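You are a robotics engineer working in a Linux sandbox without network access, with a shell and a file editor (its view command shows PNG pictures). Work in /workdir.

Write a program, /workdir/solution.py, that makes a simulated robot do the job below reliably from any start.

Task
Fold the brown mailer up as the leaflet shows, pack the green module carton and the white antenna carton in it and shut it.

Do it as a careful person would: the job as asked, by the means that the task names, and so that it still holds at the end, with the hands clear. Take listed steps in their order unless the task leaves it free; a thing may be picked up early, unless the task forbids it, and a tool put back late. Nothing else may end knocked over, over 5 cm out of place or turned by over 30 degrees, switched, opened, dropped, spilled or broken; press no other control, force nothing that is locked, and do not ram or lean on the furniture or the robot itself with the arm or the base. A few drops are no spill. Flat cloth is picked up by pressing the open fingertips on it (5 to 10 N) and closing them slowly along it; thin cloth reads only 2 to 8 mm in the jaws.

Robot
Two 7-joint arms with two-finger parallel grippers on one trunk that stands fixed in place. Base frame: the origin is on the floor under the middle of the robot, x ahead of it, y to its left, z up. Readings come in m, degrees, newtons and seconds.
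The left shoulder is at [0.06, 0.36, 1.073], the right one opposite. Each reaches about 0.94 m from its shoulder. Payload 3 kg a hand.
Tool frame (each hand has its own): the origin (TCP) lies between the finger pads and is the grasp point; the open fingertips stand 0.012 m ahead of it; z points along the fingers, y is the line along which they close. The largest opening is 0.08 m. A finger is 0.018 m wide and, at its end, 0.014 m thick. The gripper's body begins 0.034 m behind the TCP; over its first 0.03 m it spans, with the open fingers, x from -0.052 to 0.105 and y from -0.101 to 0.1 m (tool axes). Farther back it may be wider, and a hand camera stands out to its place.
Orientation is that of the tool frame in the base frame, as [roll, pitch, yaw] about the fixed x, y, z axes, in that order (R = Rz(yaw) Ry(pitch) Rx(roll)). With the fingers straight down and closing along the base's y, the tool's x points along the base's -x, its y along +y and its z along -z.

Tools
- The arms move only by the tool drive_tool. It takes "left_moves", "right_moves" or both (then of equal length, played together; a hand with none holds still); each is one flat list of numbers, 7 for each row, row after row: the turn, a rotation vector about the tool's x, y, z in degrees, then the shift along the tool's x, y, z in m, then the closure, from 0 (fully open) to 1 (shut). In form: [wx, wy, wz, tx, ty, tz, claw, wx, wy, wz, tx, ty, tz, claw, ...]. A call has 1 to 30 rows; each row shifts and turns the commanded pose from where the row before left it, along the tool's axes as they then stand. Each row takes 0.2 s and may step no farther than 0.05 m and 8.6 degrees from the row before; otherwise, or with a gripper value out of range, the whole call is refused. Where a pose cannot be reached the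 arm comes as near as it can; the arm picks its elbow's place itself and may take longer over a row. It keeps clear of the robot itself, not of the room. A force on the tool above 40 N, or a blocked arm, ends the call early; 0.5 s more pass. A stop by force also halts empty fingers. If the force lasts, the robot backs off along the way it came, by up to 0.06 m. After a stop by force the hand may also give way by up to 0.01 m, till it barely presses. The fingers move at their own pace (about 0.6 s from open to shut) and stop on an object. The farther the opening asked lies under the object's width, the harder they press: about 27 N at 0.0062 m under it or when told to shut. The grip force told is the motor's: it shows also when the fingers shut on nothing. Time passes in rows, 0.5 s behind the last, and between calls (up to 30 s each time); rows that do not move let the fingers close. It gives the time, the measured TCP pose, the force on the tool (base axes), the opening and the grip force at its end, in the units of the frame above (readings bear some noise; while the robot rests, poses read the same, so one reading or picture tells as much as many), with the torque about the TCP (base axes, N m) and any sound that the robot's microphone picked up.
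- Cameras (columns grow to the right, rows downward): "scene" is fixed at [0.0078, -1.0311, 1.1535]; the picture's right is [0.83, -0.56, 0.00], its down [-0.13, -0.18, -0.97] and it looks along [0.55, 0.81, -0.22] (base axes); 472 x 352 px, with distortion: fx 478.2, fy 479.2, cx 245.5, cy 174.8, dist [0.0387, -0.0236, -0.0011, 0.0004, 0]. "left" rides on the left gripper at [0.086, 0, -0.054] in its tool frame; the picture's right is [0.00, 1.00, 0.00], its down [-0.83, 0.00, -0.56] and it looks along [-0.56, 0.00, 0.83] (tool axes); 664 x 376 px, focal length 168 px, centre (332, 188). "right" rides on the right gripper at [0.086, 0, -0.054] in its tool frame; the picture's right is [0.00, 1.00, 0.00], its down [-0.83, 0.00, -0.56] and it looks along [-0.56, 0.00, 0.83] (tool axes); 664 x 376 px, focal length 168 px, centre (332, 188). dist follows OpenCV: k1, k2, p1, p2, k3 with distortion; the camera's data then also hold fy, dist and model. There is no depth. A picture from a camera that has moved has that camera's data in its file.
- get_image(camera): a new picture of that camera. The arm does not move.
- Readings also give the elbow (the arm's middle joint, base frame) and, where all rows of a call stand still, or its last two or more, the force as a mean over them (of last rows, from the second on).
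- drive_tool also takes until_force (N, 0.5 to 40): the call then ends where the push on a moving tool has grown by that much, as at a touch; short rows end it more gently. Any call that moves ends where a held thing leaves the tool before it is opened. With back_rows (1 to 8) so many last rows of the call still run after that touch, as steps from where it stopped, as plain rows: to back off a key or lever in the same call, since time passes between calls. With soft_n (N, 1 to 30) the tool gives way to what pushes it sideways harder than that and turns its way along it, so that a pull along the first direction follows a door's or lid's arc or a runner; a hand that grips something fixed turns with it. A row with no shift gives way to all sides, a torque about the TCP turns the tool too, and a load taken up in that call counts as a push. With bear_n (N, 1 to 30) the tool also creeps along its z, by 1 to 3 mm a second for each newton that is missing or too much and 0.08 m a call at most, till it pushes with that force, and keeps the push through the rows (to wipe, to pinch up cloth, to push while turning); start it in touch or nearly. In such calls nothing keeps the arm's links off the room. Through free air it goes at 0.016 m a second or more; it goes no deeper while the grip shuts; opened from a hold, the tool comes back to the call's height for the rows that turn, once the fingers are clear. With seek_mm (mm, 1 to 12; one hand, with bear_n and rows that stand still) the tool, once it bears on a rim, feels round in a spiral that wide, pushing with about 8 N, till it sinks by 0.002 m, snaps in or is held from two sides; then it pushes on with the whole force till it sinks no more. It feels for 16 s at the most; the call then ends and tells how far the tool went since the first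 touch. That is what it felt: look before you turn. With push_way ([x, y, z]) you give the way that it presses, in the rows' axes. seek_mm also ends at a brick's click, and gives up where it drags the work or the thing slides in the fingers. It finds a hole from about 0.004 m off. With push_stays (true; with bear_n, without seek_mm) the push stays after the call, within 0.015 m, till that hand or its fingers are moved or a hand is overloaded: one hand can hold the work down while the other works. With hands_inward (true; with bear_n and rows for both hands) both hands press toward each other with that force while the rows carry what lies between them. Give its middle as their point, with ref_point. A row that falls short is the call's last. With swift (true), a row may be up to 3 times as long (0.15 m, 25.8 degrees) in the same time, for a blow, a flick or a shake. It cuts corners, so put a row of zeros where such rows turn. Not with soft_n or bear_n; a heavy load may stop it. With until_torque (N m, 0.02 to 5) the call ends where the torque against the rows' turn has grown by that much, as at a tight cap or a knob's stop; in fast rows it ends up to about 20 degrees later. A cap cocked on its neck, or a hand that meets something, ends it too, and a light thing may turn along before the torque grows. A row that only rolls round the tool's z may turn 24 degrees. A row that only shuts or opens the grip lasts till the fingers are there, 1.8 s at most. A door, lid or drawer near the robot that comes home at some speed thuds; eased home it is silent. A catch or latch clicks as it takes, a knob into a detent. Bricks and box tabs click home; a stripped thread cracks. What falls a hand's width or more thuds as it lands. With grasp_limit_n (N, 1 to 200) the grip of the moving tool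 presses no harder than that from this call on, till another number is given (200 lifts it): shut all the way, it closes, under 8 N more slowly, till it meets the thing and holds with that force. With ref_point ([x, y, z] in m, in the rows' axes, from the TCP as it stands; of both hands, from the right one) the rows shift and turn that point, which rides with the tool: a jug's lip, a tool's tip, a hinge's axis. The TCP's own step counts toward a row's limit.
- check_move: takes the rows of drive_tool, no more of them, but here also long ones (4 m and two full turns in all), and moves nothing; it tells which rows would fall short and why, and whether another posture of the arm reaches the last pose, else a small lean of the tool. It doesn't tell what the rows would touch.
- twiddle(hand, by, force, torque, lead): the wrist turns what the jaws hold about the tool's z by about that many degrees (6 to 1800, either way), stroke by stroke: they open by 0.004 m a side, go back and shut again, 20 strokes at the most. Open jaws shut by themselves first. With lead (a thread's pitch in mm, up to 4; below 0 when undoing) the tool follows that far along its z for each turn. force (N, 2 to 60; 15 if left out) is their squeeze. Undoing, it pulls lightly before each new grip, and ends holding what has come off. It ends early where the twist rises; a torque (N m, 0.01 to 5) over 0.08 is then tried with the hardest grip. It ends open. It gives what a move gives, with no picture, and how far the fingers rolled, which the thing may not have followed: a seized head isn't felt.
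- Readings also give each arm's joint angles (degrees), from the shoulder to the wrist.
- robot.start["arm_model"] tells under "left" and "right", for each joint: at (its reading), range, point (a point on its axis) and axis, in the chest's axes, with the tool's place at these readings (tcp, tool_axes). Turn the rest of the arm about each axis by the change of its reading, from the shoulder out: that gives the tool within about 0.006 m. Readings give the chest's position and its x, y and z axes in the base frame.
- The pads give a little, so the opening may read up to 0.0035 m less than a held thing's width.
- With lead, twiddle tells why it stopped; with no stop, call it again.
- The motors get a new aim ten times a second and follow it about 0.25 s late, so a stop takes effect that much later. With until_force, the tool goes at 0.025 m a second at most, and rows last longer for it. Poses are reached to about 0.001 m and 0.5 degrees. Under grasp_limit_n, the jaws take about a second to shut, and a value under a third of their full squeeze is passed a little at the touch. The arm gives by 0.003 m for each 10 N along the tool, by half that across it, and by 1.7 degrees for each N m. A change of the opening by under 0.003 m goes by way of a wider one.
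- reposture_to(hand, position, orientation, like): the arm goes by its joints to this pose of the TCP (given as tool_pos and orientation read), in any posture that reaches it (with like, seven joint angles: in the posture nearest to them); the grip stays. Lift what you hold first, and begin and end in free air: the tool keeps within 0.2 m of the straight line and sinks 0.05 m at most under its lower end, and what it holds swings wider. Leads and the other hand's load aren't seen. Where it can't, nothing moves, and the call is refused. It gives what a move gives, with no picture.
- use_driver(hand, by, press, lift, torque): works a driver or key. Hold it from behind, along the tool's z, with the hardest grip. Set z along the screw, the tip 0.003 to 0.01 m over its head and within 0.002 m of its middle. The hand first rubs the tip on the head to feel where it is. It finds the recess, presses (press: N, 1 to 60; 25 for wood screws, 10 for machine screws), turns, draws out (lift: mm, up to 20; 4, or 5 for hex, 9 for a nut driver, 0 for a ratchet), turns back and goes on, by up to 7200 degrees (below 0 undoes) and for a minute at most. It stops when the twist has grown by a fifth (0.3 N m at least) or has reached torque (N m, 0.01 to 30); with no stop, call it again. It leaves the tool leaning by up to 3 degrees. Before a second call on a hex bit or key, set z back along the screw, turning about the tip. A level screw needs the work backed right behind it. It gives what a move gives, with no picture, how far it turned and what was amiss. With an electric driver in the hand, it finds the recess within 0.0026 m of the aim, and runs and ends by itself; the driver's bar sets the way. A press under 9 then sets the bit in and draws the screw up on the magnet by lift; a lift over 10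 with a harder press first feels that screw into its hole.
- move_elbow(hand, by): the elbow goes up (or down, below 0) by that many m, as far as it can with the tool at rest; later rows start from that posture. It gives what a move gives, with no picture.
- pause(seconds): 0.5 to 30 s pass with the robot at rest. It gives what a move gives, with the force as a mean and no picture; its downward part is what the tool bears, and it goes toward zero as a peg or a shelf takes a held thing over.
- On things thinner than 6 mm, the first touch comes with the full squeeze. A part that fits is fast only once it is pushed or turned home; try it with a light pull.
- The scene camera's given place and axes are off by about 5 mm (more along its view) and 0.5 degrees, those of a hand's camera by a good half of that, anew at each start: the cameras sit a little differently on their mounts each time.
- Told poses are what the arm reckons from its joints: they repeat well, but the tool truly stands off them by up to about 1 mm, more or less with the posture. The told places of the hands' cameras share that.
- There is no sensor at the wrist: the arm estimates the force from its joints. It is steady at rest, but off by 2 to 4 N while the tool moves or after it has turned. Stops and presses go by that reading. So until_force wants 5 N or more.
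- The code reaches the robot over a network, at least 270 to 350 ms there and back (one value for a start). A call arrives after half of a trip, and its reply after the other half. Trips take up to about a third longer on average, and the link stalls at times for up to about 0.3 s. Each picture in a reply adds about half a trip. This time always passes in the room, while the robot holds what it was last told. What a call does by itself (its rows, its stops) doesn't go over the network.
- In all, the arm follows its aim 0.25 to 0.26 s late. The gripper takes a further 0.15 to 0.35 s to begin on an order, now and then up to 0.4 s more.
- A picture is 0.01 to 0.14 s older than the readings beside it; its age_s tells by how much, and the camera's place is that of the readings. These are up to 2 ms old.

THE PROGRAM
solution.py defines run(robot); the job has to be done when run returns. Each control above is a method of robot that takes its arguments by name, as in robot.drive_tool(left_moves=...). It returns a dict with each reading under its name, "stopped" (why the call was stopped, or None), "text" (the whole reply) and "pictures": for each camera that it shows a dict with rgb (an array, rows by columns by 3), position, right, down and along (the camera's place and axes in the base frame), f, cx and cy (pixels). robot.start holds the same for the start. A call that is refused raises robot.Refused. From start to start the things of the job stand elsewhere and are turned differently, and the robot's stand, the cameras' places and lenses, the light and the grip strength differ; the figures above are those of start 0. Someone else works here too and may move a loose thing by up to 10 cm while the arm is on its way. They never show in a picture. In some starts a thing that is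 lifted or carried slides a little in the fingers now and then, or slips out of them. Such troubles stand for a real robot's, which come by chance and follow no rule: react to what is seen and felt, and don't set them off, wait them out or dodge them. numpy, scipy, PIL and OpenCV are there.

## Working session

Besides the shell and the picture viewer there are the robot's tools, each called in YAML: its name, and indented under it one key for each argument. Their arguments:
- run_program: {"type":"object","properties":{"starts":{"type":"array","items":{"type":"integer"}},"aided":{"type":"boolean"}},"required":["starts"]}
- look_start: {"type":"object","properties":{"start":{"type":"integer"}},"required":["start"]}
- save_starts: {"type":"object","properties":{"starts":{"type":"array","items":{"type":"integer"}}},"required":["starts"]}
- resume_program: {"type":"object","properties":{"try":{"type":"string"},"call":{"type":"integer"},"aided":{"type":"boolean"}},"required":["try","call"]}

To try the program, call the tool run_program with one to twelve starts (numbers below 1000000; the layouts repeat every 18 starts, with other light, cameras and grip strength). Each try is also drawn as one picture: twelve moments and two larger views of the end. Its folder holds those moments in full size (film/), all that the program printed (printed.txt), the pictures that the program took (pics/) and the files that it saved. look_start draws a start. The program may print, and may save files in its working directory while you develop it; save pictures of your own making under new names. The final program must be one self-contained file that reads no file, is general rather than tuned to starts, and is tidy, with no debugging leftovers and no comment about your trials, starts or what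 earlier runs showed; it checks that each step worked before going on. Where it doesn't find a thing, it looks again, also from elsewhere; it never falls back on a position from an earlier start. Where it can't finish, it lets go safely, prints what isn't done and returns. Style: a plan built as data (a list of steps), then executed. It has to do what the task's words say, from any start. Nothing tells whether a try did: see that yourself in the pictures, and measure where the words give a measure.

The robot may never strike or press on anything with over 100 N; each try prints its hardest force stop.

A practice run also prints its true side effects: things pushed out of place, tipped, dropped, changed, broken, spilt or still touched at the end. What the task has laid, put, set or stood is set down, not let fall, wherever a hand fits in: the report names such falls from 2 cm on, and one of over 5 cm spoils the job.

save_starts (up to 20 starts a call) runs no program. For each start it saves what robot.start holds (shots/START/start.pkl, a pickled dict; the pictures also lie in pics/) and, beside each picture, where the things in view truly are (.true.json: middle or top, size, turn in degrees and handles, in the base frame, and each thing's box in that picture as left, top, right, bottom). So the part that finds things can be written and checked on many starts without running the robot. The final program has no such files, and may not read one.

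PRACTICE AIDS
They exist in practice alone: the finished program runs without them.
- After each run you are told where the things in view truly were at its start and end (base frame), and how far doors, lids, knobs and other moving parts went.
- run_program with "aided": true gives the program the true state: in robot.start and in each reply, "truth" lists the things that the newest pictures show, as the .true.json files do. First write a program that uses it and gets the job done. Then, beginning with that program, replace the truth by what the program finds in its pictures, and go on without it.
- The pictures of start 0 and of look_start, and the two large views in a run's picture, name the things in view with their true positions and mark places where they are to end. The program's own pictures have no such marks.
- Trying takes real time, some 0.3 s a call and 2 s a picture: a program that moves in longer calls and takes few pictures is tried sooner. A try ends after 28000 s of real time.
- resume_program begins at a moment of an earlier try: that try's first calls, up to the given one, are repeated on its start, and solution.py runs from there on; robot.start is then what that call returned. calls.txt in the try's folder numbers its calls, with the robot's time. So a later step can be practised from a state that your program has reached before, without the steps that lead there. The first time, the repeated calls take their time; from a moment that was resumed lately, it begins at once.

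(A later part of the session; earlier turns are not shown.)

run_program:
  starts: [29,31,32,18,19,21,22,38]
  aided: true

```text
start 29: the program ran to its end; ended at 1076 s after 533 calls; force stops 2, the hardest at 40 N; side effects: none; picture: runs/070_start29/film.png
truly, at the start (base frame, m): brown mailer middle [0.557, 0.126, 0.741], turned -152.0 degrees; green module carton middle [0.462, 0.33, 0.749], turned 138.0 degrees; brown mailer inside top [0.559, 0.122, 0.743], turned -152.0 degrees; white antenna carton middle [0.419, -0.148, 0.749], turned -172.0 degrees; brown mailer left front ear middle [0.623, 0.264, 0.741], turned to -0.0 degrees (shut 90.0, open 0.0); blue test plug middle [0.609, 0.505, 0.746], turned 90.0 degrees; brown mailer tuck flap middle [0.684, -0.115, 0.741], turned to -0.0 degrees (shut 90.0, open 0.0); brown mailer front wall middle [0.514, 0.208, 0.741], turned to 0.0 degrees (shut 90.0, open 0.0); brown mailer right lid wing middle [0.546, -0.09, 0.741], turned to 0.0 degrees (shut 90.0, open 0.0); brown mailer lid middle [0.643, -0.038, 0.741], turned to 0.0 degrees (shut 90.0, open 0.0); blue test plug middle [0.609, 0.545, 0.746], turned 90.0 degrees; grey test plug middle [0.609, 0.565, 0.746], turned 90.0 degrees; brown mailer left outer wall middle [0.672, 0.186, 0.741], turned to 0.0 degrees (shut 90.0, open 0.0); brown mailer back wall middle [0.6, 0.043, 0.741], turned to -0.0 degrees (shut 90.0, open 0.0); brown mailer left wall top middle [0.703, 0.202, 0.741], turned to 0.0 degrees (shut 90.0, open 0.0); brown mailer right back ear middle [0.491, -0.013, 0.741], turned to 0.0 degrees (shut 90.0, open 0.0)
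truly, at the end (base frame, m): brown mailer left wall top middle [0.468, 0.114, 0.805], turned to 89.7 degrees (shut 90.0, open 0.0); brown mailer left outer wall middle [0.468, 0.117, 0.773], turned to 89.6 degrees (shut 90.0, open 0.0); brown mailer left inner wall middle [0.468, 0.11, 0.774], turned to 89.7 degrees (shut 90.0, open 0.0); brown mailer right wall top middle [0.467, -0.076, 0.805], turned to 88.9 degrees (shut 90.0, open 0.0); blue test plug middle [0.609, 0.505, 0.746], turned 90.0 degrees; brown mailer right outer wall middle [0.467, -0.08, 0.773], turned to 89.6 degrees (shut 90.0, open 0.0); brown mailer right inner wall middle [0.467, -0.073, 0.774], turned to 90.5 degrees (shut 90.0, open 0.0); red test lead middle [0.731, -0.47, 0.743]; blue test plug middle [0.609, 0.545, 0.746], turned 90.0 degrees; grey test plug middle [0.609, 0.565, 0.746], turned 90.0 degrees; brown mailer lid middle [0.468, 0.019, 0.802], turned to 91.1 degrees (shut 90.0, open 0.0); brown mailer back wall middle [0.529, 0.019, 0.773], turned to 91.1 degrees (shut 90.0, open 0.0); blue test lead middle [0.73, 0.525, 0.743]; yellow test lead middle [0.731, -0.53, 0.743]; grey test plug middle [0.609, 0.605, 0.746], turned 90.0 degrees; brown mailer front wall middle [0.406, 0.019, 0.773], turned to 89.2 degrees (shut 90.0, open 0.0)
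truly, parts that move: brown mailer left front ear turns from 90 (shut) to 0 (open) degrees: -0 at the start, -48.4 to 172 on the way, 89.5 at the end; brown mailer tuck flap turns from 90 (shut) to 0 (open) degrees: -0 at the start, -1.7 to 110.9 on the way, 88.5 at the end; brown mailer front wall turns from 90 (shut) to 0 (open) degrees: 0 at the start, 0 to 153.3 on the way, 89.2 at the end; brown mailer right lid wing turns from 90 (shut) to 0 (open) degrees: 0 at the start, -1.5 to 172 on the way, 98.8 at the end; brown mailer lid turns from 90 (shut) to 0 (open) degrees: 0 at the start, -1.4 to 91.1 on the way, 91.1 at the end; brown mailer left outer wall turns from 90 (shut) to 0 (open) degrees: 0 at the start, -4.4 to 90.6 on the way, 89.6 at the end; brown mailer back wall turns from 90 (shut) to 0 (open) degrees: -0 at the start, -0 to 152.4 on the way, 91.1 at the end; brown mailer left wall top turns from 90 (shut) to 0 (open) degrees: 0 at the start, -0.5 to 98.3 on the way, 89.7 at the end
Trouble in 'pack the white antenna carton': stopped in row 1 (right hand): the held thing left the tool; the commanded pose is now the measured one
The mailer is folded, packed and shut.

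start 31: the program ran to its end; ended at 1087 s after 509 calls; force stops 2, the hardest at 42 N; side effects: none; picture: runs/070_start31/film.png
truly, at the start (base frame, m): brown mailer middle [0.489, 0.06, 0.741], turned -98.0 degrees; green module carton middle [0.572, 0.392, 0.749], turned -149.0 degrees; brown mailer inside top [0.493, 0.06, 0.743], turned -98.0 degrees; white antenna carton middle [0.644, -0.159, 0.749], turned 165.0 degrees; brown mailer right back ear middle [0.563, -0.074, 0.741], turned to 0.0 degrees (shut 90.0, open 0.0); brown mailer right lid wing middle [0.657, -0.076, 0.741], turned to 0.0 degrees (shut 90.0, open 0.0); brown mailer left inner wall middle [0.518, 0.257, 0.741], turned to 0.0 degrees (shut 90.0, open 0.0); brown mailer left wall top middle [0.513, 0.223, 0.741], turned to 0.0 degrees (shut 90.0, open 0.0); brown mailer right inner wall middle [0.461, -0.137, 0.741], turned to 0.0 degrees (shut 90.0, open 0.0); brown mailer left back ear middle [0.598, 0.168, 0.741], turned to 0.0 degrees (shut 90.0, open 0.0); brown mailer right wall top middle [0.466, -0.103, 0.741], turned to 0.0 degrees (shut 90.0, open 0.0); brown mailer left outer wall middle [0.508, 0.189, 0.741], turned to 0.0 degrees (shut 90.0, open 0.0); brown mailer right outer wall middle [0.471, -0.069, 0.741], turned to 0.0 degrees (shut 90.0, open 0.0); brown mailer left lid wing middle [0.689, 0.143, 0.741], turned to 0.0 degrees (shut 90.0, open 0.0); blue test plug middle [0.659, 0.505, 0.746], turned 90.0 degrees; brown mailer lid middle [0.672, 0.034, 0.741], turned to -0.0 degrees (shut 90.0, open 0.0)
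truly, at the end (base frame, m): brown mailer left wall top middle [0.472, 0.117, 0.805], turned to 89.3 degrees (shut 90.0, open 0.0); red test plug middle [0.659, -0.45, 0.746], turned 90.0 degrees; brown mailer left outer wall middle [0.472, 0.121, 0.773], turned to 89.6 degrees (shut 90.0, open 0.0); brown mailer left inner wall middle [0.472, 0.114, 0.774], turned to 90.0 degrees (shut 90.0, open 0.0); brown mailer right wall top middle [0.471, -0.073, 0.805], turned to 88.9 degrees (shut 90.0, open 0.0); red test plug middle [0.659, -0.49, 0.746], turned 90.0 degrees; brown mailer right outer wall middle [0.471, -0.076, 0.773], turned to 89.6 degrees (shut 90.0, open 0.0); blue test plug middle [0.659, 0.505, 0.746], turned 90.0 degrees; yellow test plug middle [0.659, -0.51, 0.746], turned 90.0 degrees; brown mailer right inner wall middle [0.471, -0.069, 0.774], turned to 90.5 degrees (shut 90.0, open 0.0); blue test plug middle [0.659, 0.545, 0.746], turned 90.0 degrees; brown mailer lid middle [0.473, 0.022, 0.802], turned to 91.8 degrees (shut 90.0, open 0.0); brown mailer back wall middle [0.533, 0.022, 0.773], turned to 90.3 degrees (shut 90.0, open 0.0); yellow test plug middle [0.659, -0.55, 0.746], turned 90.0 degrees; red test lead middle [0.781, -0.47, 0.743]; green test plug middle [0.659, -0.57, 0.746], turned 90.0 degrees
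truly, parts that move: brown mailer right back ear turns from 90 (shut) to 0 (open) degrees: 0 at the start, -43.9 to 171.9 on the way, 89.5 at the end; brown mailer right lid wing turns from 90 (shut) to 0 (open) degrees: 0 at the start, -1.5 to 172 on the way, 133.3 at the end; brown mailer left inner wall turns from 90 (shut) to 0 (open) degrees: 0 at the start, 0 to 109.3 on the way, 90 at the end; brown mailer left wall top turns from 90 (shut) to 0 (open) degrees: 0 at the start, -0.6 to 98.9 on the way, 89.3 at the end; brown mailer right inner wall turns from 90 (shut) to 0 (open) degrees: 0 at the start, 0 to 109.7 on the way, 90.5 at the end; brown mailer left back ear turns from 90 (shut) to 0 (open) degrees: 0 at the start, -43.9 to 172 on the way, 89.7 at the end; brown mailer right wall top turns from 90 (shut) to 0 (open) degrees: 0 at the start, -0.5 to 99 on the way, 88.9 at the end; brown mailer left outer wall turns from 90 (shut) to 0 (open) degrees: 0 at the start, -2.9 to 90.6 on the way, 89.6 at the end
Trouble in 'pack the white antenna carton': stopped in row 1 (right hand): the held thing left the tool; the commanded pose is now the measured one
Trouble in 'press the lid home': stopped in row 15 (right hand): the force on the tool passed its limit at 42 N (the readings are from after the stop); the commanded pose is now the measured one
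Trouble in 'press the lid home': stopped in row 15 (right hand): the force on the tool passed its limit at 40 N (the readings are from after the stop); the commanded pose is now the measured one
The mailer is folded, packed and shut.

start 32: the program ran to its end; ended at 1114 s after 527 calls; force stops 2, the hardest at 40 N; side effects: none; picture: runs/070_start32/film.png
truly, at the start (base frame, m): brown mailer middle [0.566, 0.126, 0.741], turned 57.0 degrees; green module carton middle [0.509, 0.427, 0.749], turned 52.0 degrees; brown mailer inside top [0.563, 0.129, 0.743], turned 57.0 degrees; white antenna carton middle [0.394, -0.137, 0.749], turned -97.0 degrees; brown mailer left inner wall middle [0.459, -0.041, 0.741], turned to 0.0 degrees (shut 90.0, open 0.0); brown mailer right lid wing middle [0.47, 0.32, 0.741], turned to 0.0 degrees (shut 90.0, open 0.0); brown mailer left wall top middle [0.477, -0.012, 0.741], turned to 0.0 degrees (shut 90.0, open 0.0); brown mailer left outer wall middle [0.496, 0.017, 0.741], turned to 0.0 degrees (shut 90.0, open 0.0); brown mailer tuck flap middle [0.337, 0.274, 0.741], turned to -0.0 degrees (shut 90.0, open 0.0); brown mailer lid middle [0.411, 0.226, 0.741], turned to 0.0 degrees (shut 90.0, open 0.0); brown mailer left back ear middle [0.423, 0.073, 0.741], turned to 0.0 degrees (shut 90.0, open 0.0); brown mailer right back ear middle [0.555, 0.279, 0.741], turned to 0.0 degrees (shut 90.0, open 0.0); brown mailer left front ear middle [0.577, -0.026, 0.741], turned to -0.0 degrees (shut 90.0, open 0.0); brown mailer back wall middle [0.488, 0.177, 0.741], turned to -0.0 degrees (shut 90.0, open 0.0); brown mailer left lid wing middle [0.351, 0.134, 0.741], turned to 0.0 degrees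 (shut 90.0, open 0.0); brown mailer right outer wall middle [0.637, 0.236, 0.741], turned to 0.0 degrees (shut 90.0, open 0.0)
truly, at the end (base frame, m): red test lead middle [0.681, -0.42, 0.743]; brown mailer right wall top middle [0.434, -0.111, 0.804], turned to 90.5 degrees (shut 90.0, open 0.0); brown mailer right outer wall middle [0.434, -0.114, 0.773], turned to 89.6 degrees (shut 90.0, open 0.0); brown mailer right lid wing middle [0.434, -0.1, 0.779], turned to 96.6 degrees (shut 90.0, open 0.0); brown mailer left wall top middle [0.425, 0.079, 0.805], turned to 89.7 degrees (shut 90.0, open 0.0); brown mailer left outer wall middle [0.425, 0.083, 0.773], turned to 89.6 degrees (shut 90.0, open 0.0); brown mailer left inner wall middle [0.426, 0.075, 0.774], turned to 89.7 degrees (shut 90.0, open 0.0); blue test plug middle [0.559, 0.555, 0.746], turned 90.0 degrees; green test lead middle [0.681, -0.54, 0.743]; brown mailer back wall middle [0.49, -0.013, 0.773], turned to 91.0 degrees (shut 90.0, open 0.0); brown mailer lid middle [0.43, -0.016, 0.802], turned to 91.2 degrees (shut 90.0, open 0.0); blue test plug middle [0.559, 0.595, 0.746], turned 90.0 degrees; blue test lead middle [0.68, 0.575, 0.743]; mailer leaflet middle [0.861, 0.149, 0.873], turned -94.0 degrees; grey test plug middle [0.559, 0.615, 0.746], turned 90.0 degrees; brown mailer front wall middle [0.368, -0.019, 0.773], turned to 89.3 degrees (shut 90.0, open 0.0)
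truly, parts that move: brown mailer left inner wall turns from 90 (shut) to 0 (open) degrees: 0 at the start, 0 to 109.7 on the way, 89.7 at the end; brown mailer right lid wing turns from 90 (shut) to 0 (open) degrees: 0 at the start, -1.5 to 169.7 on the way, 96.6 at the end; brown mailer left wall top turns from 90 (shut) to 0 (open) degrees: 0 at the start, -0.7 to 98.4 on the way, 89.7 at the end; brown mailer left outer wall turns from 90 (shut) to 0 (open) degrees: 0 at the start, -3.3 to 90.6 on the way, 89.6 at the end; brown mailer tuck flap turns from 90 (shut) to 0 (open) degrees: -0 at the start, -2.1 to 113.1 on the way, 88.4 at the end; brown mailer lid turns from 90 (shut) to 0 (open) degrees: 0 at the start, -1.9 to 91.2 on the way, 91.2 at the end; brown mailer left back ear turns from 90 (shut) to 0 (open) degrees: 0 at the start, -42.7 to 172 on the way, 89.6 at the end; brown mailer right back ear turns from 90 (shut) to 0 (open) degrees: 0 at the start, -42.7 to 172 on the way, 89.5 at the end
Trouble in 'make room': the white carton is not under the hand
Trouble in 'fold the front wall': stopped in row 11 (right hand): the force on the tool passed its limit at 40 N (the readings are from after the stop); the commanded pose is now the measured one
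The mailer is folded, packed and shut.

start 18: the program ran to its end; ended at 981 s after 440 calls; force stops 0; side effects: none; picture: runs/070_start18/film.png
truly, at the start (base frame, m): brown mailer middle [0.443, 0.05, 0.741], turned -77.0 degrees; green module carton middle [0.665, 0.307, 0.749], turned -151.0 degrees; brown mailer inside top [0.447, 0.051, 0.743], turned -77.0 degrees; white antenna carton middle [0.76, -0.343, 0.749], turned 175.0 degrees; brown mailer right inner wall middle [0.489, -0.144, 0.741], turned to 0.0 degrees (shut 90.0, open 0.0); brown mailer left back ear middle [0.503, 0.19, 0.741], turned to 0.0 degrees (shut 90.0, open 0.0); red test plug middle [0.609, -0.45, 0.746], turned 90.0 degrees; brown mailer left lid wing middle [0.597, 0.201, 0.741], turned to 0.0 degrees (shut 90.0, open 0.0); brown mailer right wall top middle [0.481, -0.11, 0.741], turned to 0.0 degrees (shut 90.0, open 0.0); brown mailer left outer wall middle [0.413, 0.176, 0.741], turned to 0.0 degrees (shut 90.0, open 0.0); brown mailer left wall top middle [0.404, 0.21, 0.741], turned to 0.0 degrees (shut 90.0, open 0.0); brown mailer left inner wall middle [0.396, 0.244, 0.741], turned to 0.0 degrees (shut 90.0, open 0.0); red test plug middle [0.609, -0.49, 0.746], turned 90.0 degrees; brown mailer back wall middle [0.533, 0.072, 0.741], turned to -0.0 degrees (shut 90.0, open 0.0); brown mailer lid middle [0.622, 0.093, 0.741], turned to -0.0 degrees (shut 90.0, open 0.0); brown mailer right outer wall middle [0.473, -0.076, 0.741], turned to 0.0 degrees (shut 90.0, open 0.0)
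truly, at the end (base frame, m): red test plug middle [0.609, -0.45, 0.746], turned 90.0 degrees; brown mailer left wall top middle [0.467, 0.098, 0.804], turned to 90.5 degrees (shut 90.0, open 0.0); brown mailer right wall top middle [0.462, -0.093, 0.805], turned to 89.4 degrees (shut 90.0, open 0.0); red test plug middle [0.609, -0.49, 0.746], turned 90.0 degrees; brown mailer left outer wall middle [0.467, 0.101, 0.773], turned to 89.6 degrees (shut 90.0, open 0.0); blue test plug middle [0.609, 0.505, 0.746], turned 90.0 degrees; brown mailer right outer wall middle [0.462, -0.096, 0.773], turned to 89.6 degrees (shut 90.0, open 0.0); brown mailer left inner wall middle [0.467, 0.094, 0.773], turned to 88.8 degrees (shut 90.0, open 0.0); yellow test plug middle [0.609, -0.51, 0.746], turned 90.0 degrees; brown mailer right inner wall middle [0.462, -0.089, 0.774], turned to 90.0 degrees (shut 90.0, open 0.0); red test lead middle [0.731, -0.47, 0.743]; blue test plug middle [0.609, 0.545, 0.746], turned 90.0 degrees; yellow test plug middle [0.609, -0.55, 0.746], turned 90.0 degrees; grey test plug middle [0.609, 0.565, 0.746], turned 90.0 degrees; green test plug middle [0.609, -0.57, 0.746], turned 90.0 degrees; blue test lead middle [0.73, 0.525, 0.743]
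truly, parts that move: brown mailer right inner wall turns from 90 (shut) to 0 (open) degrees: 0 at the start, 0 to 109.7 on the way, 90 at the end; brown mailer left back ear turns from 90 (shut) to 0 (open) degrees: 0 at the start, -44 to 171.9 on the way, 89.6 at the end; brown mailer left lid wing turns from 90 (shut) to 0 (open) degrees: 0 at the start, -1.5 to 172 on the way, 98.5 at the end; brown mailer right wall top turns from 90 (shut) to 0 (open) degrees: 0 at the start, -0.6 to 98.4 on the way, 89.4 at the end; brown mailer left outer wall turns from 90 (shut) to 0 (open) degrees: 0 at the start, -2.9 to 90.6 on the way, 89.6 at the end; brown mailer left wall top turns from 90 (shut) to 0 (open) degrees: 0 at the start, -0.5 to 99 on the way, 90.5 at the end; brown mailer left inner wall turns from 90 (shut) to 0 (open) degrees: 0 at the start, 0 to 109 on the way, 88.8 at the end; brown mailer back wall turns from 90 (shut) to 0 (open) degrees: -0 at the start, -0 to 151.9 on the way, 91.2 at the end
The mailer is folded, packed and shut.

start 19: the program ran to its end; ended at 1004 s after 456 calls; force stops 0; side effects: none; picture: runs/070_start19/film.png
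truly, at the start (base frame, m): brown mailer middle [0.418, -0.086, 0.741], turned -128.0 degrees; green module carton middle [0.541, 0.239, 0.749], turned -109.0 degrees; brown mailer inside top [0.422, -0.088, 0.743], turned -128.0 degrees; white antenna carton middle [0.549, -0.38, 0.749], turned -175.0 degrees; brown mailer right lid wing middle [0.497, -0.287, 0.741], turned to 0.0 degrees (shut 90.0, open 0.0); brown mailer lid middle [0.564, -0.199, 0.741], turned to 0.0 degrees (shut 90.0, open 0.0); brown mailer tuck flap middle [0.633, -0.253, 0.741], turned to -0.0 degrees (shut 90.0, open 0.0); brown mailer right back ear middle [0.415, -0.239, 0.741], turned to 0.0 degrees (shut 90.0, open 0.0); brown mailer back wall middle [0.492, -0.143, 0.741], turned to -0.0 degrees (shut 90.0, open 0.0); red test plug middle [0.559, -0.5, 0.746], turned 90.0 degrees; brown mailer left lid wing middle [0.633, -0.112, 0.741], turned to 0.0 degrees (shut 90.0, open 0.0); brown mailer right outer wall middle [0.338, -0.188, 0.741], turned to 0.0 degrees (shut 90.0, open 0.0); brown mailer right wall top middle [0.317, -0.216, 0.741], turned to 0.0 degrees (shut 90.0, open 0.0); brown mailer right inner wall middle [0.296, -0.243, 0.741], turned to 0.0 degrees (shut 90.0, open 0.0); mailer leaflet middle [0.848, 0.081, 0.873], turned -89.0 degrees; brown mailer left inner wall middle [0.541, 0.071, 0.741], turned to 0.0 degrees (shut 90.0, open 0.0)
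truly, at the end (base frame, m): blue test plug middle [0.559, 0.495, 0.746], turned 90.0 degrees; red test plug middle [0.559, -0.5, 0.746], turned 90.0 degrees; brown mailer left wall top middle [0.428, 0.099, 0.805], turned to 89.7 degrees (shut 90.0, open 0.0); grey test plug middle [0.559, 0.515, 0.746], turned 90.0 degrees; blue test lead middle [0.68, 0.475, 0.743]; brown mailer right wall top middle [0.429, -0.091, 0.805], turned to 89.1 degrees (shut 90.0, open 0.0); brown mailer left outer wall middle [0.428, 0.103, 0.773], turned to 89.6 degrees (shut 90.0, open 0.0); brown mailer left inner wall middle [0.428, 0.096, 0.774], turned to 89.7 degrees (shut 90.0, open 0.0); brown mailer right outer wall middle [0.429, -0.094, 0.773], turned to 89.6 degrees (shut 90.0, open 0.0); red test plug middle [0.559, -0.54, 0.746], turned 90.0 degrees; brown mailer right inner wall middle [0.429, -0.087, 0.774], turned to 90.3 degrees (shut 90.0, open 0.0); red test lead middle [0.681, -0.52, 0.743]; brown mailer back wall middle [0.49, 0.004, 0.773], turned to 91.1 degrees (shut 90.0, open 0.0); brown mailer lid middle [0.429, 0.004, 0.802], turned to 91.1 degrees (shut 90.0, open 0.0); yellow test lead middle [0.681, -0.58, 0.743]; black test lead middle [0.68, 0.595, 0.743]
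truly, parts that move: brown mailer right lid wing turns from 90 (shut) to 0 (open) degrees: 0 at the start, -1.5 to 171.1 on the way, 97.9 at the end; brown mailer lid turns from 90 (shut) to 0 (open) degrees: 0 at the start, -1.1 to 91.1 on the way, 91.1 at the end; brown mailer tuck flap turns from 90 (shut) to 0 (open) degrees: -0 at the start, -1.5 to 113.5 on the way, 88.5 at the end; brown mailer right back ear turns from 90 (shut) to 0 (open) degrees: 0 at the start, -43 to 172 on the way, 89.5 at the end; brown mailer back wall turns from 90 (shut) to 0 (open) degrees: -0 at the start, -0 to 151.7 on the way, 91.1 at the end; brown mailer left lid wing turns from 90 (shut) to 0 (open) degrees: 0 at the start, -1.5 to 172 on the way, 98.6 at the end; brown mailer right outer wall turns from 90 (shut) to 0 (open) degrees: 0 at the start, 0 to 90.6 on the way, 89.6 at the end; brown mailer right wall top turns from 90 (shut) to 0 (open) degrees: 0 at the start, -0.5 to 98.8 on the way, 89.1 at the end
The mailer is folded, packed and shut.

start 21: the program ran to its end; ended at 989 s after 449 calls; force stops 0; side effects: none; picture: runs/070_start21/film.png
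truly, at the start (base frame, m): brown mailer middle [0.592, -0.002, 0.741], turned 101.0 degrees; green module carton middle [0.584, 0.344, 0.749], turned 135.0 degrees; brown mailer inside top [0.588, -0.003, 0.743], turned 101.0 degrees; white antenna carton middle [0.583, -0.358, 0.749], turned 163.0 degrees; brown mailer right inner wall middle [0.554, 0.194, 0.741], turned to 0.0 degrees (shut 90.0, open 0.0); brown mailer right wall top middle [0.561, 0.16, 0.741], turned to 0.0 degrees (shut 90.0, open 0.0); blue test plug middle [0.659, 0.455, 0.746], turned 90.0 degrees; brown mailer right front ear middle [0.659, 0.136, 0.741], turned to -0.0 degrees (shut 90.0, open 0.0); brown mailer right outer wall middle [0.568, 0.126, 0.741], turned to 0.0 degrees (shut 90.0, open 0.0); brown mailer left inner wall middle [0.63, -0.198, 0.741], turned to 0.0 degrees (shut 90.0, open 0.0); blue test plug middle [0.659, 0.495, 0.746], turned 90.0 degrees; brown mailer left wall top middle [0.624, -0.164, 0.741], turned to 0.0 degrees (shut 90.0, open 0.0); brown mailer left outer wall middle [0.617, -0.13, 0.741], turned to 0.0 degrees (shut 90.0, open 0.0); grey test plug middle [0.659, 0.515, 0.746], turned 90.0 degrees; brown mailer left front ear middle [0.706, -0.105, 0.741], turned to -0.0 degrees (shut 90.0, open 0.0); blue test lead middle [0.78, 0.475, 0.743]
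truly, at the end (base frame, m): brown mailer left wall top middle [0.468, 0.11, 0.805], turned to 89.0 degrees (shut 90.0, open 0.0); blue test plug middle [0.659, 0.455, 0.746], turned 90.0 degrees; brown mailer left outer wall middle [0.468, 0.113, 0.773], turned to 89.6 degrees (shut 90.0, open 0.0); brown mailer left inner wall middle [0.468, 0.106, 0.774], turned to 90.3 degrees (shut 90.0, open 0.0); brown mailer right wall top middle [0.466, -0.08, 0.805], turned to 88.7 degrees (shut 90.0, open 0.0); blue test plug middle [0.659, 0.495, 0.746], turned 90.0 degrees; brown mailer right outer wall middle [0.466, -0.084, 0.773], turned to 89.6 degrees (shut 90.0, open 0.0); brown mailer right inner wall middle [0.466, -0.077, 0.774], turned to 90.6 degrees (shut 90.0, open 0.0); grey test plug middle [0.659, 0.515, 0.746], turned 90.0 degrees; grey test plug middle [0.659, 0.555, 0.746], turned 90.0 degrees; brown mailer lid middle [0.467, 0.015, 0.803], turned to 90.4 degrees (shut 90.0, open 0.0); brown mailer back wall middle [0.528, 0.014, 0.773], turned to 91.2 degrees (shut 90.0, open 0.0); blue test lead middle [0.78, 0.475, 0.743]; black test plug middle [0.659, 0.575, 0.746], turned 90.0 degrees; red test lead middle [0.781, -0.52, 0.743]; brown mailer front wall middle [0.405, 0.015, 0.773], turned to 89.2 degrees (shut 90.0, open 0.0)
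truly, parts that move: brown mailer right inner wall turns from 90 (shut) to 0 (open) degrees: 0 at the start, -0.2 to 110.3 on the way, 90.6 at the end; brown mailer right wall top turns from 90 (shut) to 0 (open) degrees: 0 at the start, -0.5 to 97.9 on the way, 88.7 at the end; brown mailer right front ear turns from 90 (shut) to 0 (open) degrees: -0 at the start, -42.5 to 172 on the way, 89.5 at the end; brown mailer right outer wall turns from 90 (shut) to 0 (open) degrees: 0 at the start, 0 to 90.6 on the way, 89.6 at the end; brown mailer left inner wall turns from 90 (shut) to 0 (open) degrees: 0 at the start, 0 to 109.8 on the way, 90.3 at the end; brown mailer left wall top turns from 90 (shut) to 0 (open) degrees: 0 at the start, -0.5 to 98.6 on the way, 89 at the end; brown mailer left outer wall turns from 90 (shut) to 0 (open) degrees: 0 at the start, -2.5 to 90.6 on the way, 89.6 at the end; brown mailer left front ear turns from 90 (shut) to 0 (open) degrees: -0 at the start, -42.5 to 172 on the way, 89.8 at the end
The mailer is folded, packed and shut.

start 22: the program ran to its end; ended at 993 s after 442 calls; force stops 0; side effects: none; picture: runs/070_start22/film.png
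truly, at the start (base frame, m): brown mailer middle [0.577, 0.027, 0.741], turned -69.0 degrees; green module carton middle [0.687, 0.487, 0.749], turned 143.0 degrees; brown mailer inside top [0.581, 0.028, 0.743], turned -69.0 degrees; white antenna carton middle [0.8, -0.237, 0.749], turned 121.0 degrees; brown mailer right inner wall middle [0.648, -0.159, 0.741], turned to 0.0 degrees (shut 90.0, open 0.0); brown mailer right wall top middle [0.636, -0.127, 0.741], turned to 0.0 degrees (shut 90.0, open 0.0); brown mailer right front ear middle [0.535, -0.12, 0.741], turned to -0.0 degrees (shut 90.0, open 0.0); brown mailer left inner wall middle [0.506, 0.213, 0.741], turned to 0.0 degrees (shut 90.0, open 0.0); brown mailer right outer wall middle [0.624, -0.095, 0.741], turned to 0.0 degrees (shut 90.0, open 0.0); brown mailer left wall top middle [0.519, 0.181, 0.741], turned to 0.0 degrees (shut 90.0, open 0.0); brown mailer left back ear middle [0.619, 0.174, 0.741], turned to 0.0 degrees (shut 90.0, open 0.0); brown mailer left outer wall middle [0.531, 0.148, 0.741], turned to 0.0 degrees (shut 90.0, open 0.0); brown mailer right back ear middle [0.707, -0.055, 0.741], turned to 0.0 degrees (shut 90.0, open 0.0); brown mailer left lid wing middle [0.711, 0.196, 0.741], turned to 0.0 degrees (shut 90.0, open 0.0); brown mailer front wall middle [0.491, -0.006, 0.741], turned to 0.0 degrees (shut 90.0, open 0.0); red test plug middle [0.709, -0.4, 0.746], turned 90.0 degrees
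truly, at the end (base frame, m): brown mailer left wall top middle [0.479, 0.098, 0.805], turned to 90.2 degrees (shut 90.0, open 0.0); brown mailer right wall top middle [0.474, -0.092, 0.805], turned to 89.7 degrees (shut 90.0, open 0.0); brown mailer left outer wall middle [0.479, 0.102, 0.773], turned to 89.6 degrees (shut 90.0, open 0.0); brown mailer left inner wall middle [0.479, 0.095, 0.773], turned to 89.2 degrees (shut 90.0, open 0.0); brown mailer right outer wall middle [0.474, -0.095, 0.773], turned to 89.6 degrees (shut 90.0, open 0.0); brown mailer lid middle [0.477, 0.003, 0.802], turned to 91.1 degrees (shut 90.0, open 0.0); brown mailer back wall middle [0.538, 0.002, 0.773], turned to 91.1 degrees (shut 90.0, open 0.0); red test lead middle [0.831, -0.42, 0.743]; brown mailer front wall middle [0.415, 0.005, 0.773], turned to 89.2 degrees (shut 90.0, open 0.0); yellow test lead middle [0.831, -0.48, 0.743]; green test lead middle [0.831, -0.54, 0.743]; grey test plug middle [0.709, 0.655, 0.746], turned 90.0 degrees; blue test lead middle [0.83, 0.575, 0.743]; black test plug middle [0.709, 0.675, 0.746], turned 90.0 degrees
truly, parts that move: brown mailer right inner wall turns from 90 (shut) to 0 (open) degrees: 0 at the start, -0.1 to 101.3 on the way, 89.6 at the end; brown mailer right wall top turns from 90 (shut) to 0 (open) degrees: 0 at the start, -0.5 to 98.5 on the way, 89.7 at the end; brown mailer right front ear turns from 90 (shut) to 0 (open) degrees: -0 at the start, -50.6 to 172 on the way, 89.5 at the end; brown mailer left inner wall turns from 90 (shut) to 0 (open) degrees: 0 at the start, 0 to 110 on the way, 89.2 at the end; brown mailer right outer wall turns from 90 (shut) to 0 (open) degrees: 0 at the start, 0 to 90.7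 on the way, 89.6 at the end; brown mailer left wall top turns from 90 (shut) to 0 (open) degrees: 0 at the start, -0.5 to 98.7 on the way, 90.2 at the end; brown mailer left back ear turns from 90 (shut) to 0 (open) degrees: 0 at the start, -43.5 to 172 on the way, 89.6 at the end; brown mailer left outer wall turns from 90 (shut) to 0 (open) degrees: 0 at the start, -3.2 to 90.6 on the way, 89.6 at the end
The mailer is folded, packed and shut.

start 38: the program ran to its end; ended at 973 s after 451 calls; force stops 0; side effects: none; picture: runs/070_start38/film.png
truly, at the start (base frame, m): brown mailer middle [0.489, -0.091, 0.741], turned -81.0 degrees; green module carton middle [0.684, 0.345, 0.749], turned 178.0 degrees; brown mailer inside top [0.493, -0.091, 0.743], turned -81.0 degrees; white antenna carton middle [0.594, -0.328, 0.749], turned -107.0 degrees; brown mailer right inner wall middle [0.521, -0.288, 0.741], turned to 0.0 degrees (shut 90.0, open 0.0); brown mailer left back ear middle [0.56, 0.044, 0.741], turned to 0.0 degrees (shut 90.0, open 0.0); brown mailer right wall top middle [0.515, -0.254, 0.741], turned to 0.0 degrees (shut 90.0, open 0.0); brown mailer left lid wing middle [0.654, 0.047, 0.741], turned to 0.0 degrees (shut 90.0, open 0.0); brown mailer left inner wall middle [0.457, 0.105, 0.741], turned to 0.0 degrees (shut 90.0, open 0.0); brown mailer left wall top middle [0.463, 0.071, 0.741], turned to 0.0 degrees (shut 90.0, open 0.0); brown mailer right outer wall middle [0.51, -0.22, 0.741], turned to 0.0 degrees (shut 90.0, open 0.0); brown mailer right back ear middle [0.599, -0.198, 0.741], turned to 0.0 degrees (shut 90.0, open 0.0); red test plug middle [0.659, -0.5, 0.746], turned 90.0 degrees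; brown mailer left outer wall middle [0.468, 0.037, 0.741], turned to 0.0 degrees (shut 90.0, open 0.0); red test plug middle [0.659, -0.54, 0.746], turned 90.0 degrees; brown mailer right front ear middle [0.418, -0.227, 0.741], turned to -0.0 degrees (shut 90.0, open 0.0)
truly, at the end (base frame, m): brown mailer right wall top middle [0.471, -0.113, 0.805], turned to 87.5 degrees (shut 90.0, open 0.0); blue test plug middle [0.659, 0.455, 0.746], turned 90.0 degrees; brown mailer right outer wall middle [0.471, -0.116, 0.773], turned to 89.6 degrees (shut 90.0, open 0.0); brown mailer right inner wall middle [0.471, -0.109, 0.774], turned to 91.8 degrees (shut 90.0, open 0.0); brown mailer left wall top middle [0.466, 0.077, 0.805], turned to 89.9 degrees (shut 90.0, open 0.0); blue test plug middle [0.659, 0.495, 0.746], turned 90.0 degrees; brown mailer left outer wall middle [0.466, 0.081, 0.773], turned to 89.6 degrees (shut 90.0, open 0.0); brown mailer left inner wall middle [0.466, 0.074, 0.774], turned to 89.4 degrees (shut 90.0, open 0.0); grey test plug middle [0.659, 0.515, 0.746], turned 90.0 degrees; grey test plug middle [0.659, 0.555, 0.746], turned 90.0 degrees; brown mailer lid middle [0.469, -0.018, 0.802], turned to 91.0 degrees (shut 90.0, open 0.0); brown mailer back wall middle [0.529, -0.016, 0.773], turned to 91.2 degrees (shut 90.0, open 0.0); blue test lead middle [0.78, 0.475, 0.743]; black test plug middle [0.659, 0.575, 0.746], turned 90.0 degrees; brown mailer front wall middle [0.407, -0.019, 0.773], turned to 89.1 degrees (shut 90.0, open 0.0); red test lead middle [0.781, -0.52, 0.743]
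truly, parts that move: brown mailer right inner wall turns from 90 (shut) to 0 (open) degrees: 0 at the start, -0.3 to 111.2 on the way, 91.8 at the end; brown mailer left back ear turns from 90 (shut) to 0 (open) degrees: 0 at the start, -43.3 to 172 on the way, 89.6 at the end; brown mailer right wall top turns from 90 (shut) to 0 (open) degrees: 0 at the start, -0.5 to 89.4 on the way, 87.5 at the end; brown mailer left lid wing turns from 90 (shut) to 0 (open) degrees: 0 at the start, -1.5 to 172 on the way, 97.7 at the end; brown mailer left inner wall turns from 90 (shut) to 0 (open) degrees: 0 at the start, 0 to 109.1 on the way, 89.4 at the end; brown mailer left wall top turns from 90 (shut) to 0 (open) degrees: 0 at the start, -0.6 to 98.8 on the way, 89.9 at the end; brown mailer right outer wall turns from 90 (shut) to 0 (open) degrees: 0 at the start, -0.1 to 90.9 on the way, 89.6 at the end; brown mailer right back ear turns from 90 (shut) to 0 (open) degrees: 0 at the start, -43.3 to 172 on the way, 89.6 at the end
The mailer is folded, packed and shut.
```

```bash
cd /workdir && cp -r src bak/src070 && python3 dev/s.py 070 | head -120; wc -l src/*.py
```

```text
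== 070_start18 last 23 980.8 09:37 
 [S16] among#27 True [S17] among#31 True [S20] #35 rlw=90/98 [S21] #37 l=-9/-1 llw=90/98 [S22] #39 l=99/85
== 070_start19 last 23 1003.7 09:37 
 [S8] #13 0.44 bw=93/72 [S9] #14 0.45 lfe=4/-24 [S10] #15 ERR 3.6 0.5 0.8 0.41 bw=100/69 [S11] #16 0.40 [S16] among#27 True [S17] among#32 True [S19] #35 rlw=88/98 [S20] #37 l=-8/0 [S21] #38 llw=90/98 #39 l=100/84 [S22] #41 l=102/91
== 070_start21 last 23 989.1 09:37 
 [S16] among#28 True [S17] among#32 True [S19] #35 rlw=124/97 [S20] #37 l=-8/0 llw=105/97 [S21] #39 l=100/84 [S22] #41 l=101/90
== 070_start22 last 23 992.9 09:37 
 [S0] #0 g7 0.63 e1 [S16] #24 g1 0.00 e0 #25 g1 0.73 e1 #26 g1 0.76 e1 among#28 True [S17] #31 0.49 among#32 True [S19] #35 rlw=84/97 [S20] #37 llw=113/97 [S21] #39 l=99/85 [S22] #41 l=99/91
== 070_start29 last 23 1076.3 09:37 
 [S2] stop@101.9 stop@119.9 [S16] among#34 True [S17] stop@774.1 
  FAIL stopped in row 1 (right hand): the held thing left the tool; the commanded pose is now the measured one')
 [S17] among#42 True [S19] #45 rlw=84/99 [S20] #47 llw=108/99 [S21] #49 l=101/86 [S22] #51 l=100/91
== 070_start31 last 23 1086.4 09:37 
 [S16] among#28 True [S17] stop@724.9 
  FAIL stopped in row 1 (right hand): the held thing left the tool; the commanded pose is now the measured one')
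 [S17] #34 w1 0.00 e0 #35 w1 0.00 e0 #36 w1 0.00 e0 #37 w1 0.00 e0 among#38 True [S19] #41 rlw=81/97 [S20] #43 llw=114/98 [S21] #45 tf=90/98 [S22] stop@1012.0 
  FAIL stopped in row 15 (right hand): the force on the tool passed its limit at 42 N
 #47 rlw=90/105 [S22] stop@1040.6 
  FAIL stopped in row 15 (right hand): the force on the tool passed its limit at 40 N
 #49 rlw=90/116 [S22] #51 l=99/91 rlw=90/133
== 070_start32 last 23 1113.7 09:37 
 [S1] #2 g3 0.68 e84 #4 w1 0.00 e0 
  FAIL the white carton is not under the hand')
 [S1] #6 g3 0.68 e84 [S2] stop@128.7 [S3] #15 g3 0.70 e48 [S7] stop@352.1 
  FAIL stopped in row 11 (right hand): the force on the tool passed its limit at 40 N
 [S13] #28 g3 0.73 e83 [S16] #34 g3 0.74 e84 among#38 True [S17] among#42 True [S19] #45 rlw=125/96 [S20] #47 llw=106/97 [S21] #49 l=101/86 [S22] #51 l=102/91
== 070_start38 last 23 973.3 09:37 
 [S14] #21 l=-8/0 [S16] among#27 True [S17] among#31 True [S19] #34 rlw=123/96 [S20] #36 l=-9/-1 llw=109/97 [S22] #40 l=100/91
  180 src/10_arms.py
   85 src/20_shape.py
  233 src/30_eyes.py
   48 src/40_card.py
  714 src/50_job.py
   56 src/90_run.py
 1316 total
```

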